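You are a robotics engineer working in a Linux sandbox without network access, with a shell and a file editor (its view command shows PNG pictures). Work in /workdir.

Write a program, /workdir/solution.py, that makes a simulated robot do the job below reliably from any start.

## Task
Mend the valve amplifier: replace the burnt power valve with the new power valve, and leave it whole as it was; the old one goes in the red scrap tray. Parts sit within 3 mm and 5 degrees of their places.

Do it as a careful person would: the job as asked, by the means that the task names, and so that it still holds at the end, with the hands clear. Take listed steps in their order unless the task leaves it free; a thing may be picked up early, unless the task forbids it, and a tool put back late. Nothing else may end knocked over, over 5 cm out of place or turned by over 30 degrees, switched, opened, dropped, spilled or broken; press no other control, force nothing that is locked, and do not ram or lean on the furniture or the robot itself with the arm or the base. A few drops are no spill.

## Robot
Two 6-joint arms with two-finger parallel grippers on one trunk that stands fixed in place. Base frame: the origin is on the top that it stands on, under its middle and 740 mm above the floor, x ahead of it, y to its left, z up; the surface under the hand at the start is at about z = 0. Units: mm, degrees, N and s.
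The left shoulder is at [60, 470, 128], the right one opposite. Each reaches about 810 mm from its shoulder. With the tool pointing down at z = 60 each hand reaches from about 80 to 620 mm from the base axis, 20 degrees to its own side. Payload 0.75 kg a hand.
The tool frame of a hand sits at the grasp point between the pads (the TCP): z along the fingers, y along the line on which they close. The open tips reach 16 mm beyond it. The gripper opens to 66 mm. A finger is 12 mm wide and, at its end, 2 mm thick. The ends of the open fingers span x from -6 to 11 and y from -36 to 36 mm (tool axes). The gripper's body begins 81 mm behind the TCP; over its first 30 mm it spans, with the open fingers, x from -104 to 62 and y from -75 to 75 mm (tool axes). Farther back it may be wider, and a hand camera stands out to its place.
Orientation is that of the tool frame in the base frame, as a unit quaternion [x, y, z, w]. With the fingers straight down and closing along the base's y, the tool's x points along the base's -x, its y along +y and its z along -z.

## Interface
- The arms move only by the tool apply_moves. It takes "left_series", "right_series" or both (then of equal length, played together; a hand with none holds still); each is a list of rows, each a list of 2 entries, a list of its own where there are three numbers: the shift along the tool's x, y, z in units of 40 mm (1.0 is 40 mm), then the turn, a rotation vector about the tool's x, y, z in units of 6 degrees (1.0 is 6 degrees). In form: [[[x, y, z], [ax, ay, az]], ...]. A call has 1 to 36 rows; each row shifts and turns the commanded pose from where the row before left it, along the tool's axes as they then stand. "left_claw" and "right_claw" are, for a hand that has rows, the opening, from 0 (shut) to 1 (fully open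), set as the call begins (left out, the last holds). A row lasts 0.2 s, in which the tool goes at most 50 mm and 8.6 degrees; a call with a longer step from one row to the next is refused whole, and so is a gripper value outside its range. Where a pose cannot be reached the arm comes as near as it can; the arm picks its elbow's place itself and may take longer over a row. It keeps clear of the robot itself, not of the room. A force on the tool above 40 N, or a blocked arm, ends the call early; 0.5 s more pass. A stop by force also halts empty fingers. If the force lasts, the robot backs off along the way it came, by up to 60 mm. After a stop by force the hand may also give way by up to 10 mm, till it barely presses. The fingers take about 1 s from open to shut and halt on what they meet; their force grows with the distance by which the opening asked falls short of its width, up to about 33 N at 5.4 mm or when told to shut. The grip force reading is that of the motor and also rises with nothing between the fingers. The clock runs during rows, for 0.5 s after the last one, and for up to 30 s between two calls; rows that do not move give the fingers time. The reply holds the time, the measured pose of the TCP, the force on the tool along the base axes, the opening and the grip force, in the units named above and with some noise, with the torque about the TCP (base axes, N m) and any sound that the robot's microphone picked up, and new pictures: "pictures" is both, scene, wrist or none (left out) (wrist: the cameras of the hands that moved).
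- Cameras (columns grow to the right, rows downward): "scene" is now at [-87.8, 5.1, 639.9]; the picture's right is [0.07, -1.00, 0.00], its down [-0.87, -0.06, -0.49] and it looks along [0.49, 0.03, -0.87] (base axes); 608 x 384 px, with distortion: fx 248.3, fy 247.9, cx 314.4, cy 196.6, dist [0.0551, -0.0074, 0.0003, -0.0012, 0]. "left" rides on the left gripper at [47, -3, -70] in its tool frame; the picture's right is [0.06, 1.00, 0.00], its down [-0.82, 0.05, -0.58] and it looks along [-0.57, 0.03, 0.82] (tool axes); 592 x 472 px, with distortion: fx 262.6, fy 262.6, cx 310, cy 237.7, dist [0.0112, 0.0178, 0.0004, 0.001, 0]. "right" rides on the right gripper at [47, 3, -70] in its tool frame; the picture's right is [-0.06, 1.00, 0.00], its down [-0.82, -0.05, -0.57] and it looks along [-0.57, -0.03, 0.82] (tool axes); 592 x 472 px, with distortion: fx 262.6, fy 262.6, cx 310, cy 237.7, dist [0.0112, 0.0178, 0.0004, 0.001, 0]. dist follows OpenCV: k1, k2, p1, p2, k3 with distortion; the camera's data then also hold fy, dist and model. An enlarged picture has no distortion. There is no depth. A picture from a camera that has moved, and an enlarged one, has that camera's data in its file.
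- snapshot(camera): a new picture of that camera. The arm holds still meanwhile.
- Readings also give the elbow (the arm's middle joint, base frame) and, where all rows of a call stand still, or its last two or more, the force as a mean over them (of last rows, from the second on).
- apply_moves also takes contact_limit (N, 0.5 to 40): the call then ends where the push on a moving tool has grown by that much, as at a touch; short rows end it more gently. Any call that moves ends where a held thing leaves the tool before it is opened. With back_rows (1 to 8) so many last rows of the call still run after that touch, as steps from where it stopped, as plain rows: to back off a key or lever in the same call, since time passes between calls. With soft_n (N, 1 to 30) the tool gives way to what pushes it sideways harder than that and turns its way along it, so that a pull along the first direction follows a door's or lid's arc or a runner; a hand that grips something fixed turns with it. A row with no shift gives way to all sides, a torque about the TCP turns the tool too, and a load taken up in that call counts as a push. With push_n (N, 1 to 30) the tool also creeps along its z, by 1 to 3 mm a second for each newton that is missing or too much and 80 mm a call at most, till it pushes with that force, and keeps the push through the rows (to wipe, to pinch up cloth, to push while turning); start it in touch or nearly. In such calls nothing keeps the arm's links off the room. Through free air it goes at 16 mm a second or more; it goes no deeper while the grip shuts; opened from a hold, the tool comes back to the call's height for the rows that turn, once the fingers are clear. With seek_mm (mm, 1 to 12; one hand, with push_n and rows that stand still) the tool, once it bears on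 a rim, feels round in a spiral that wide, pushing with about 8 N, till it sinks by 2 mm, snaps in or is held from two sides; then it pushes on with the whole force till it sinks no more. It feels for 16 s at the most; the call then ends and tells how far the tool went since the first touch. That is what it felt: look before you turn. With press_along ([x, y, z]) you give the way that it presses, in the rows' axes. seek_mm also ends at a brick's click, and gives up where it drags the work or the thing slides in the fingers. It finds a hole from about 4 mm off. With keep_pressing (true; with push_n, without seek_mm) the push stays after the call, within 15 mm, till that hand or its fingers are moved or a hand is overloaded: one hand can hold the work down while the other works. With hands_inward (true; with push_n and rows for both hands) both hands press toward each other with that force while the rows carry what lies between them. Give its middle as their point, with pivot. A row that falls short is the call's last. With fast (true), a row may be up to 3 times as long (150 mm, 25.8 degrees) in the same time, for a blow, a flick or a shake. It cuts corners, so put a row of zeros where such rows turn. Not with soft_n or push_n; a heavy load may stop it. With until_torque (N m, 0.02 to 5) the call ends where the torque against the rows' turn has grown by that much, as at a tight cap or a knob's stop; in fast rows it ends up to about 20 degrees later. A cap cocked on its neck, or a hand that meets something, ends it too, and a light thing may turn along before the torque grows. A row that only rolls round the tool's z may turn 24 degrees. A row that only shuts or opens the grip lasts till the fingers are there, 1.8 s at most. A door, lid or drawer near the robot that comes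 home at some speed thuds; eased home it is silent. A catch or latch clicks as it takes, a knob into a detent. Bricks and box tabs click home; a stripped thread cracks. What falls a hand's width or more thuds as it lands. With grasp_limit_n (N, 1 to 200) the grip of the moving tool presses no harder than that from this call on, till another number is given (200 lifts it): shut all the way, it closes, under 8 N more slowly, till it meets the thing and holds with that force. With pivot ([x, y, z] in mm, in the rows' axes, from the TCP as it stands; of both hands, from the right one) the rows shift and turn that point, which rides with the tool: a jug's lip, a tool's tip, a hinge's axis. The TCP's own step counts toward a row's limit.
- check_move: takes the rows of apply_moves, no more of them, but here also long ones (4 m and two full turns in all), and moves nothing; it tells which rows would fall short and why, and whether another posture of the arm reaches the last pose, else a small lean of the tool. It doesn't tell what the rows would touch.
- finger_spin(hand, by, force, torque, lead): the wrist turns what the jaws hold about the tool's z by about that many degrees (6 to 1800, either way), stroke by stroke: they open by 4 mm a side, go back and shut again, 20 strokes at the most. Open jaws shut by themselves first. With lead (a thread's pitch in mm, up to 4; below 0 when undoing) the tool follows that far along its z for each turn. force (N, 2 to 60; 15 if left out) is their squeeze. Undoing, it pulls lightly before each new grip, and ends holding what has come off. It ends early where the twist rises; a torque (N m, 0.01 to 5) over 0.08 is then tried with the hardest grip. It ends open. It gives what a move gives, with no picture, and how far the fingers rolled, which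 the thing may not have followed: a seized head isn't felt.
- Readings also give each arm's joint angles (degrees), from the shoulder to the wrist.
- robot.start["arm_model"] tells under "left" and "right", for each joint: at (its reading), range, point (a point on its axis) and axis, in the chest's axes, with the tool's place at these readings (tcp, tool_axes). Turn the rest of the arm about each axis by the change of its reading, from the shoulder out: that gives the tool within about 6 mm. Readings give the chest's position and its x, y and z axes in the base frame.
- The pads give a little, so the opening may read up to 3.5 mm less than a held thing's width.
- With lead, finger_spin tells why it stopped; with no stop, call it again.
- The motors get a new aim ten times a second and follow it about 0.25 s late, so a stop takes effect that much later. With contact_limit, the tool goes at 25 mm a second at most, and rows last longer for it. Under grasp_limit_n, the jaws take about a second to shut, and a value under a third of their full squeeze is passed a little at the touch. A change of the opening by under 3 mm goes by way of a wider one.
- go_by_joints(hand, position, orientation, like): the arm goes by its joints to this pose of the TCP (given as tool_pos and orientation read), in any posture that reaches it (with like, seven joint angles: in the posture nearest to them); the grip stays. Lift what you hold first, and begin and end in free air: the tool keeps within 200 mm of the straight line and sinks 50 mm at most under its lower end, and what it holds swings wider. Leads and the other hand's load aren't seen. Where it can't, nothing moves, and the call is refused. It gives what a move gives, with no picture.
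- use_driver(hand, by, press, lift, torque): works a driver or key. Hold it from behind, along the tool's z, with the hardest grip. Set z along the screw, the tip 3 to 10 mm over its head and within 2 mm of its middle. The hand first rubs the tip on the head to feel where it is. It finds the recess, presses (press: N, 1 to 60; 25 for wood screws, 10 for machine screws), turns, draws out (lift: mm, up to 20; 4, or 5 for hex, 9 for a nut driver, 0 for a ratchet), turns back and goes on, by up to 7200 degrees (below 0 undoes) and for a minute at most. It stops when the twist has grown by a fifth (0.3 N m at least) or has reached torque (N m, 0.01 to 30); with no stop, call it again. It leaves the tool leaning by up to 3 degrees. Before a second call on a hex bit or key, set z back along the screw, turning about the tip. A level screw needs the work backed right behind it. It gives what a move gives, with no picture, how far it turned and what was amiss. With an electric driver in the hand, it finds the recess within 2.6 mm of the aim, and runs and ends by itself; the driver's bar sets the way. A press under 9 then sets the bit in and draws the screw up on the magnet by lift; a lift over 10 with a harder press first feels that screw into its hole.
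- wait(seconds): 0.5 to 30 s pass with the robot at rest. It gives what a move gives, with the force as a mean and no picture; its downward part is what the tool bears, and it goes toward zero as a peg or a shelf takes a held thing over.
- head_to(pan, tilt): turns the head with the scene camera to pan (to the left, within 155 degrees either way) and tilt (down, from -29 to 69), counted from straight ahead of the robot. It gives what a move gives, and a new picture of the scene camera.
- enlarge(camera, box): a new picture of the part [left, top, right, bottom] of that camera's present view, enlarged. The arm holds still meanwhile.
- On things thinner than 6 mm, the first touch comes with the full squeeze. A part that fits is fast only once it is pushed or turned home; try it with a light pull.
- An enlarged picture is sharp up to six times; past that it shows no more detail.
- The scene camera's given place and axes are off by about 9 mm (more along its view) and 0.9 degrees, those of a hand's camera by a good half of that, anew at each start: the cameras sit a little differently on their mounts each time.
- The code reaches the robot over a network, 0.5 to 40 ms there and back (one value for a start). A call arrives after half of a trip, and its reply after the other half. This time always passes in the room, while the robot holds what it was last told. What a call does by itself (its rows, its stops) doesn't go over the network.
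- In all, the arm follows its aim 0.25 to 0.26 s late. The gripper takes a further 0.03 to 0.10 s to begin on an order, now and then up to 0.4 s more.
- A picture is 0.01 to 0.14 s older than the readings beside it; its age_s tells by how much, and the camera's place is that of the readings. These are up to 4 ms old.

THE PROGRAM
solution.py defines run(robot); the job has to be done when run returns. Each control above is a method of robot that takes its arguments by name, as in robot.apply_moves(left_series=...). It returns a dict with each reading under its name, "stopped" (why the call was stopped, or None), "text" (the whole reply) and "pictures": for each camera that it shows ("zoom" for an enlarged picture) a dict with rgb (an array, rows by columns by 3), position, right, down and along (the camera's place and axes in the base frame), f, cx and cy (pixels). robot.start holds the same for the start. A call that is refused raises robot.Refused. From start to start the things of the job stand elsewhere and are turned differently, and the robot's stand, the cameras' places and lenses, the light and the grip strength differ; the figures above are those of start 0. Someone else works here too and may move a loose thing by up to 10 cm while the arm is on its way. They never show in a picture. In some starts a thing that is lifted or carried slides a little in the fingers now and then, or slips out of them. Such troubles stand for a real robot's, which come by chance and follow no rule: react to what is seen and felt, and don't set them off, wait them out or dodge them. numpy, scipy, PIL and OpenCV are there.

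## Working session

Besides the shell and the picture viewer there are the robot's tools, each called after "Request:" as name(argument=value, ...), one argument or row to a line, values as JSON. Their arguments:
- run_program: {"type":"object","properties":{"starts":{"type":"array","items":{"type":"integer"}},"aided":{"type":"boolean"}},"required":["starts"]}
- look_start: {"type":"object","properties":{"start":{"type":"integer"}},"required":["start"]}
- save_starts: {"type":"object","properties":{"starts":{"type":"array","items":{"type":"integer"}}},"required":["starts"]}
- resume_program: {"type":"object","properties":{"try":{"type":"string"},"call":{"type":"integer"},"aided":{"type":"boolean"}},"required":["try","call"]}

Start 0 reads:
time_s: 0.0
left_tool_pos: [258.2, 131.2, 323.2]
left_orientation: [0.003, 1.0, 0.01, -0.005]
left_contact_force: [0.1, 0.5, 0.3]
left_moment: [-0.02, 0.0, 0.0]
left_gripper_width: 65.7
left_grasp_force: 0.1
left_joint angles: [59.7, 11.7, 0.0, 56.2, 0.0, 113.3, 59.4]
left_elbow: [122.7, 364.0, 411.0]
right_tool_pos: [267.8, -109.0, 323.1]
right_orientation: [-0.003, 1.0, -0.009, -0.005]
right_contact_force: [-0.7, -1.2, -0.3]
right_moment: [0.03, -0.03, 0.01]
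right_gripper_width: 65.9
right_grasp_force: 0.0
right_joint angles: [60.1, 18.1, 0.0, 46.7, 0.1, 116.5, 59.7]
right_elbow: [131.4, -338.7, 394.8]
chest position: [0.0, -0.0, 127.9]
chest axes: [[1.0, -0.0004, 0.0], [0.0004, 1.0, 0.0], [0.0, 0.0, 1.0]]
head pan, tilt: [4.0, 60.5]
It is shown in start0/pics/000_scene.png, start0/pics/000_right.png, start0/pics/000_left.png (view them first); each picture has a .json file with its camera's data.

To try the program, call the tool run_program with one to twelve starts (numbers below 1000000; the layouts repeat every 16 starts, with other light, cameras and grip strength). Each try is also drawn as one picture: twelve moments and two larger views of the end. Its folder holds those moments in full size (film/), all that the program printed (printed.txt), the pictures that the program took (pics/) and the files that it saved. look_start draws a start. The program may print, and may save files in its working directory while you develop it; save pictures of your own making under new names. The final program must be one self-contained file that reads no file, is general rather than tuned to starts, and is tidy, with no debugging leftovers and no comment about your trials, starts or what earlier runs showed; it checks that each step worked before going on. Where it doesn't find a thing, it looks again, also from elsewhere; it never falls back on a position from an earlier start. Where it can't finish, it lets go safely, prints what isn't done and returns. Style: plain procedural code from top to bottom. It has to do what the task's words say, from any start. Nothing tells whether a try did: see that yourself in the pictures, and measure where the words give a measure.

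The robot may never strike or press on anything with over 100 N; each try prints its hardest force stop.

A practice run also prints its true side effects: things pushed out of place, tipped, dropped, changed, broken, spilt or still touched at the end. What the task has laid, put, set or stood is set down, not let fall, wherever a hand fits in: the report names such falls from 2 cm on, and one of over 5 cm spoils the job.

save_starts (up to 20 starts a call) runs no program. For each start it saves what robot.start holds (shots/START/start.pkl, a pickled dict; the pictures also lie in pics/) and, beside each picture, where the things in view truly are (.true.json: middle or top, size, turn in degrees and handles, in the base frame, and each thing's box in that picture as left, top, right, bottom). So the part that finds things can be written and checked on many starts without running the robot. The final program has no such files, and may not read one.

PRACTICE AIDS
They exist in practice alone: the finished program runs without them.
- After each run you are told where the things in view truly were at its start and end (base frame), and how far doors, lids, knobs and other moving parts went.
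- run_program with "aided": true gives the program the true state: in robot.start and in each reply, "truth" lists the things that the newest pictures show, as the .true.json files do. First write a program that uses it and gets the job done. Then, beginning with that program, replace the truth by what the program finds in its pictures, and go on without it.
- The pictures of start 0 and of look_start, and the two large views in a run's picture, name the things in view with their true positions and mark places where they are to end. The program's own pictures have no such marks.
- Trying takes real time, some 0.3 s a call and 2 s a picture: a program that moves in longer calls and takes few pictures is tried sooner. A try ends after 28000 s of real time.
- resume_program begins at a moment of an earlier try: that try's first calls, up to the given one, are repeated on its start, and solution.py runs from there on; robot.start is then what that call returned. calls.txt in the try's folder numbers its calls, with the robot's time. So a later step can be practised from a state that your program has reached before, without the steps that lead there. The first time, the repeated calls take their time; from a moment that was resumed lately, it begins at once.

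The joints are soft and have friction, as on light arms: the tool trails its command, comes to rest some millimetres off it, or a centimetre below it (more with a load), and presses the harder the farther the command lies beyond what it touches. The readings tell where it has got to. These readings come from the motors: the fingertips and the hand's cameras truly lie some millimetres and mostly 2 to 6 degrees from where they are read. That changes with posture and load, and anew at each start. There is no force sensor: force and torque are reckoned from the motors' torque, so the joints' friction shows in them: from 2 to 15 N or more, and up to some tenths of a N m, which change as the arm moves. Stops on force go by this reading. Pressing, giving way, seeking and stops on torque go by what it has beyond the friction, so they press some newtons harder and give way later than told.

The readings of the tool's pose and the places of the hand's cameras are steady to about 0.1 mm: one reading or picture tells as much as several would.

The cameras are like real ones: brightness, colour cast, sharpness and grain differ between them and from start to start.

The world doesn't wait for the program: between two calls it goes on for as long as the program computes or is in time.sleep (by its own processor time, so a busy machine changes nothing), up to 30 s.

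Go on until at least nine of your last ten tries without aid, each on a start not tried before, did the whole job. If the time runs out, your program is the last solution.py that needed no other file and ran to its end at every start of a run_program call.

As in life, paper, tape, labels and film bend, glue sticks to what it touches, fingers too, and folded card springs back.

```bash
cd /workdir; ls -laR . | head -50; cat start0/pics/*.json; nproc; free -g; python3 -c "import cv2, scipy, numpy; print(cv2.__version__, scipy.__version__, numpy.__version__)"
```

```text
.:
total 16
drwxr-xr-x  4 agent agent 4096 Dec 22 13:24 .
drwxr-xr-x 22 root  root  4096 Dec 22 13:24 ..
drwxr-xr-x  2 agent agent 4096 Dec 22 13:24 pics
drwxr-xr-x  3 agent agent 4096 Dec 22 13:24 start0

./pics:
total 8
drwxr-xr-x 2 agent agent 4096 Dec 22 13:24 .
drwxr-xr-x 4 agent agent 4096 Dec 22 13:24 ..

./start0:
total 12
drwxr-xr-x 3 agent agent 4096 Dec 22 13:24 .
drwxr-xr-x 4 agent agent 4096 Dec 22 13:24 ..
drwxr-xr-x 2 agent agent 4096 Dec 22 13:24 pics

./start0/pics:
total 956
drwxr-xr-x 2 agent agent   4096 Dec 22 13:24 .
drwxr-xr-x 3 agent agent   4096 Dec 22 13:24 ..
-rw-r--r-- 1 agent agent    270 Jan  1  1970 000_left.json
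-rw-r--r-- 1 agent agent 329719 Jan  1  1970 000_left.png
-rw-r--r-- 1 agent agent    273 Jan  1  1970 000_right.json
-rw-r--r-- 1 agent agent 315566 Jan  1  1970 000_right.png
-rw-r--r-- 1 agent agent    271 Jan  1  1970 000_scene.json
-rw-r--r-- 1 agent agent 304290 Jan  1  1970 000_scene.png
{"position": [212.1, 127.9, 394.5], "right": [-0.0539, 0.9983, 0.0199], "down": [0.8225, 0.033, 0.5679], "along": [0.5662, 0.0469, -0.8229], "f": 262.6, "cx": 310.0, "cy": 237.7, "fy": 262.6, "dist": [0.0112, 0.0178, 0.0004, 0.001, 0], "model": "radial", "age_s": 0.056}{"position": [220.8, -106.0, 394.3], "right": [0.055, 0.9984, -0.0176], "down": [0.8229, -0.0354, 0.5671], "along": [0.5655, -0.0457, -0.8235], "f": 262.6, "cx": 310.0, "cy": 237.7, "fy": 262.6, "dist": [0.0112, 0.0178, 0.0004, 0.001, 0], "model": "radial", "age_s": 0.053}{"position": [-87.8, 5.1, 639.9], "right": [0.0693, -0.9976, 0.0], "down": [-0.8684, -0.0603, -0.4922], "along": [0.491, 0.0341, -0.8705], "f": 248.3, "cx": 314.4, "cy": 196.6, "fy": 247.9, "dist": [0.0551, -0.0074, 0.0003, -0.0012, 0], "model": "radial", "age_s": 0.033}2
               total        used        free      shared  buff/cache   available
Mem:               3           0           3           0           0           3
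Swap:              0           0           0
4.12.0 1.16.1 2.3.5
```

View /workdir/start0/pics/000_scene.png

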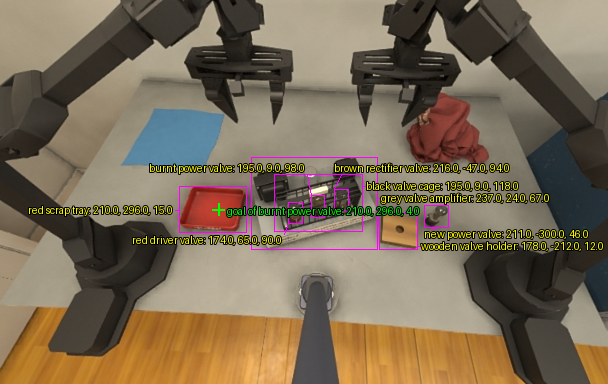

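View /workdir/start0/pics/000_right.png

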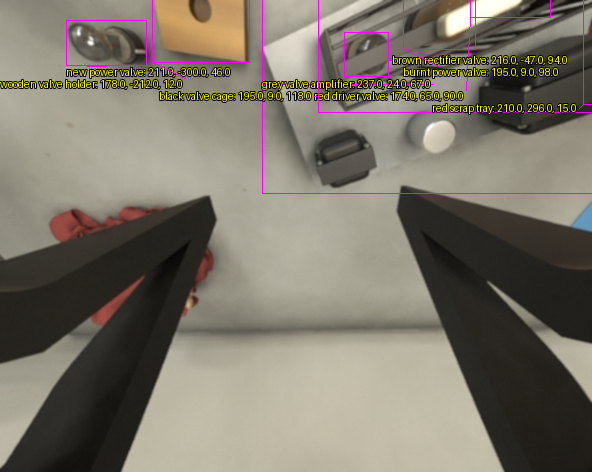

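View /workdir/start0/pics/000_left.png

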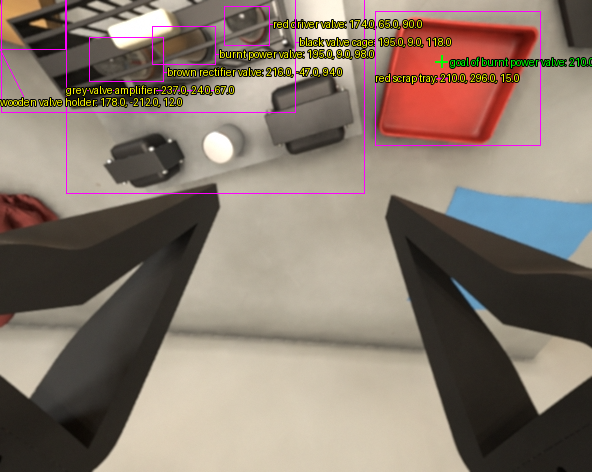

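Request:
save_starts(
  starts=[0,1,2,3,4,5,6,7,8,9,10,11,12,13,14,15],
)

```text
shots/0: start.pkl, pics/000_scene.true.json, pics/000_right.true.json, pics/000_left.true.json
shots/1: start.pkl, pics/000_scene.true.json, pics/000_right.true.json, pics/000_left.true.json
shots/2: start.pkl, pics/000_scene.true.json, pics/000_right.true.json, pics/000_left.true.json
shots/3: start.pkl, pics/000_scene.true.json, pics/000_right.true.json, pics/000_left.true.json
shots/4: start.pkl, pics/000_scene.true.json, pics/000_right.true.json, pics/000_left.true.json
shots/5: start.pkl, pics/000_scene.true.json, pics/000_right.true.json, pics/000_left.true.json
shots/6: start.pkl, pics/000_scene.true.json, pics/000_right.true.json, pics/000_left.true.json
shots/7: start.pkl, pics/000_scene.true.json, pics/000_right.true.json, pics/000_left.true.json
shots/8: start.pkl, pics/000_scene.true.json, pics/000_right.true.json, pics/000_left.true.json
shots/9: start.pkl, pics/000_scene.true.json, pics/000_right.true.json, pics/000_left.true.json
shots/10: start.pkl, pics/000_scene.true.json, pics/000_right.true.json, pics/000_left.true.json
shots/11: start.pkl, pics/000_scene.true.json, pics/000_right.true.json, pics/000_left.true.json
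shots/12: start.pkl, pics/000_scene.true.json, pics/000_right.true.json, pics/000_left.true.json
shots/13: start.pkl, pics/000_scene.true.json, pics/000_right.true.json, pics/000_left.true.json
shots/14: start.pkl, pics/000_scene.true.json, pics/000_right.true.json, pics/000_left.true.json
shots/15: start.pkl, pics/000_scene.true.json, pics/000_right.true.json, pics/000_left.true.json
```

```bash
cd /workdir; ls -R shots/0; cat shots/0/pics/000_scene.true.json; python3 -c "
import pickle
d=pickle.load(open('shots/0/start.pkl','rb'))
for k,v in d.items():
    if k=='pictures':
        for c,p in v.items(): print(c,{a:(b if a!='rgb' else b.shape) for a,b in p.items()})
    else: print(k,v)
"
```

```text
shots/0:
pics
start.pkl

shots/0/pics:
000_left.json
000_left.png
000_left.true.json
000_right.json
000_right.png
000_right.true.json
000_scene.json
000_scene.png
000_scene.true.json
{"time_s": 0.0, "things": [{"name": "grey valve amplifier", "centre": [237.0, 24.0, 67.0], "size": [300.0, 170.0, 134.0], "yaw": -70.0, "tilt": 0, "foot_top_z": [0.0, 134.0], "box": [251, 157, 377, 249]}, {"name": "red driver valve", "centre": [174.0, 65.0, 90.0], "size": [32.0, 32.0, 76.0], "yaw": -70.0, "tilt": 0, "foot_top_z": [52.0, 128.0], "box": [288, 202, 302, 223]}, {"name": "new power valve", "centre": [211.0, -300.0, 46.0], "size": [32.0, 32.0, 92.0], "yaw": 166.0, "tilt": 0, "foot_top_z": [0.0, 92.0], "box": [424, 205, 448, 227]}, {"name": "brown rectifier valve", "centre": [216.0, -47.0, 94.0], "size": [32.0, 32.0, 84.0], "yaw": -70.0, "tilt": 0, "foot_top_z": [52.0, 136.0], "box": [334, 189, 348, 210]}, {"name": "black valve cage", "centre": [195.0, 9.0, 118.0], "size": [190.0, 56.0, 112.0], "yaw": -70.0, "tilt": 0, "foot_top_z": [62.0, 174.0], "box": [274, 174, 362, 231]}, {"name":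 "burnt power valve", "centre": [195.0, 9.0, 98.0], "size": [32.0, 32.0, 92.0], "yaw": -70.0, "tilt": 0, "foot_top_z": [52.0, 144.0], "box": [311, 195, 324, 217]}, {"name": "red scrap tray", "top": [210.0, 296.0, 4.0], "size": [140.0, 110.0], "yaw": -90.0}, {"name": "wooden valve holder", "centre": [178.0, -212.0, 12.0], "size": [90.0, 80.0, 23.0], "yaw": -97.0, "tilt": 0, "foot_top_z": [0.0, 23.0], "box": [379, 213, 417, 249]}, {"name": "red scrap tray", "centre": [210.0, 296.0, 15.0], "size": [150.0, 120.0, 30.0], "yaw": -90.0, "tilt": 0, "foot_top_z": [0.0, 30.0], "box": [179, 186, 246, 232]}]}stopped None
text time_s: 0.0
left_tool_pos: [258.2, 131.2, 323.2]
left_orientation: [0.003, 1.0, 0.01, -0.005]
left_contact_force: [0.1, 0.5, 0.3]
left_moment: [-0.02, 0.0, 0.0]
left_gripper_width: 65.7
left_grasp_force: 0.1
left_joint angles: [59.7, 11.7, 0.0, 56.2, 0.0, 113.3, 59.4]
left_elbow: [122.7, 364.0, 411.0]
right_tool_pos: [267.8, -109.0, 323.1]
right_orientation: [-0.003, 1.0, -0.009, -0.005]
right_contact_force: [-0.7, -1.2, -0.3]
right_moment: [0.03, -0.03, 0.01]
right_gripper_width: 65.9
right_grasp_force: 0.0
right_joint angles: [60.1, 18.1, 0.0, 46.7, 0.1, 116.5, 59.7]
right_elbow: [131.4, -338.7, 394.8]
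chest position: [0.0, -0.0, 127.9]
chest axes: [[1.0, -0.0004, 0.0], [0.0004, 1.0, 0.0], [0.0, 0.0, 1.0]]
head pan, tilt: [4.0, 60.5]
time_s 0.0
left_tool_pos [258.2, 131.2, 323.2]
left_orientation [0.003, 1.0, 0.01, -0.005]
left_contact_force [0.1, 0.5, 0.3]
left_moment [-0.02, 0.0, 0.0]
left_gripper_width 65.7
left_grasp_force 0.1
left_joint angles [59.7, 11.7, 0.0, 56.2, 0.0, 113.3, 59.4]
left_elbow [122.7, 364.0, 411.0]
right_tool_pos [267.8, -109.0, 323.1]
right_orientation [-0.003, 1.0, -0.009, -0.005]
right_contact_force [-0.7, -1.2, -0.3]
right_moment [0.03, -0.03, 0.01]
right_gripper_width 65.9
right_grasp_force 0.0
right_joint angles [60.1, 18.1, 0.0, 46.7, 0.1, 116.5, 59.7]
right_elbow [131.4, -338.7, 394.8]
chest position [0.0, -0.0, 127.9]
chest axes [[1.0, -0.0004, 0.0], [0.0004, 1.0, 0.0], [0.0, 0.0, 1.0]]
head pan, tilt [4.0, 60.5]
scene {'position': array([-87.8,   5.1, 639.9]), 'right': array([ 0.0693, -0.9976,  0.    ]), 'down': array([-0.8684, -0.0603, -0.4922]), 'along': array([ 0.491 ,  0.0341, -0.8705]), 'f': 248.3, 'cx': 314.4, 'cy': 196.6, 'fy': 247.9, 'dist': array([ 0.0551, -0.0074,  0.0003, -0.0012,  0.    ]), 'model': 'radial', 'age_s': 0.033, 'rgb': (384, 608, 3)}
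right {'position': array([ 220.8, -106. ,  394.3]), 'right': array([ 0.055 ,  0.9984, -0.0176]), 'down': array([ 0.8229, -0.0354,  0.5671]), 'along': array([ 0.5655, -0.0457, -0.8235]), 'f': 262.6, 'cx': 310.0, 'cy': 237.7, 'fy': 262.6, 'dist': array([0.0112, 0.0178, 0.0004, 0.001 , 0.    ]), 'model': 'radial', 'age_s': 0.053, 'rgb': (472, 592, 3)}
left {'position': array([212.1, 127.9, 394.5]), 'right': array([-0.0539,  0.9983,  0.0199]), 'down': array([0.8225, 0.033 , 0.5679]), 'along': array([ 0.5662,  0.0469, -0.8229]), 'f': 262.6, 'cx': 310.0, 'cy': 237.7, 'fy': 262.6, 'dist': array([0.0112, 0.0178, 0.0004, 0.001 , 0.    ]), 'model': 'radial', 'age_s': 0.056, 'rgb': (472, 592, 3)}
arm_model {'left': {'at': [59.67, 11.65, 0.0, 56.24, 0.0, 113.34, 59.36], 'range': [[-175.0, 175.0], [-104.0, 70.0], [0.0, 0.0], [2.0, 178.0], [-175.0, 175.0], [-105.0, 126.0], [-175.0, 175.0]], 'point': [[60.0, 470.0, -48.0], [60.0, 470.0, 0.0], [60.0, 470.0, 0.0], [120.0, 367.4, 281.8], [213.6, 207.4, 357.1], [260.4, 127.5, 394.8], [259.2, 129.4, 290.0]], 'axis': [[0.0, 0.0, -1.0], [0.8631, 0.5049, 0.0], [0.0, 0.0, 0.0], [0.8631, 0.5049, 0.0], [-0.4678, 0.7997, -0.3764], [0.8632, 0.5049, 0.0], [0.0109, -0.0185, 0.9998]], 'slides': [False, False, False, False, False, False, False], 'tcp': [258.3, 131.2, 195.1], 'tool_axes': [[-0.9999, 0.0045, 0.0102], [0.0047, 0.9998, 0.0185], [-0.0101, 0.0185, -0.9998]]}, 'right': {'at': [60.07, 18.05, 0.0, 46.71, 0.07, 116.45, 59.71], 'range': [[-175.0, 175.0], [-104.0, 70.0], [0.0, 0.0], [2.0, 178.0], [-175.0, 175.0], [-105.0, 126.0], [-175.0, 175.0]], 'point': [[60.0, -470.0, -48.0], [60.0, -470.0, 0.0], [60.0, -470.0, 0.0], [134.6, -340.4, 266.8], [224.9, -183.6, 352.1], [270.0, -105.2, 394.7], [268.8, -107.1, 290.0]], 'axis': [[0.0, 0.0, 1.0], [-0.8666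, 0.499, 0.0], [0.0, 0.0, 0.0], [-0.8666, 0.499, 0.0], [0.4513, 0.7839, 0.4264], [-0.8669, 0.4985, 0.0011], [-0.0115, -0.0178, -0.9998]], 'slides': [False, False, False, False, False, False, False], 'tcp': [267.8, -108.8, 195.0], 'tool_axes': [[-0.9999, -0.0059, 0.0108], [-0.0061, 0.9998, -0.0177], [-0.0107, -0.0178, -0.9998]]}}
```

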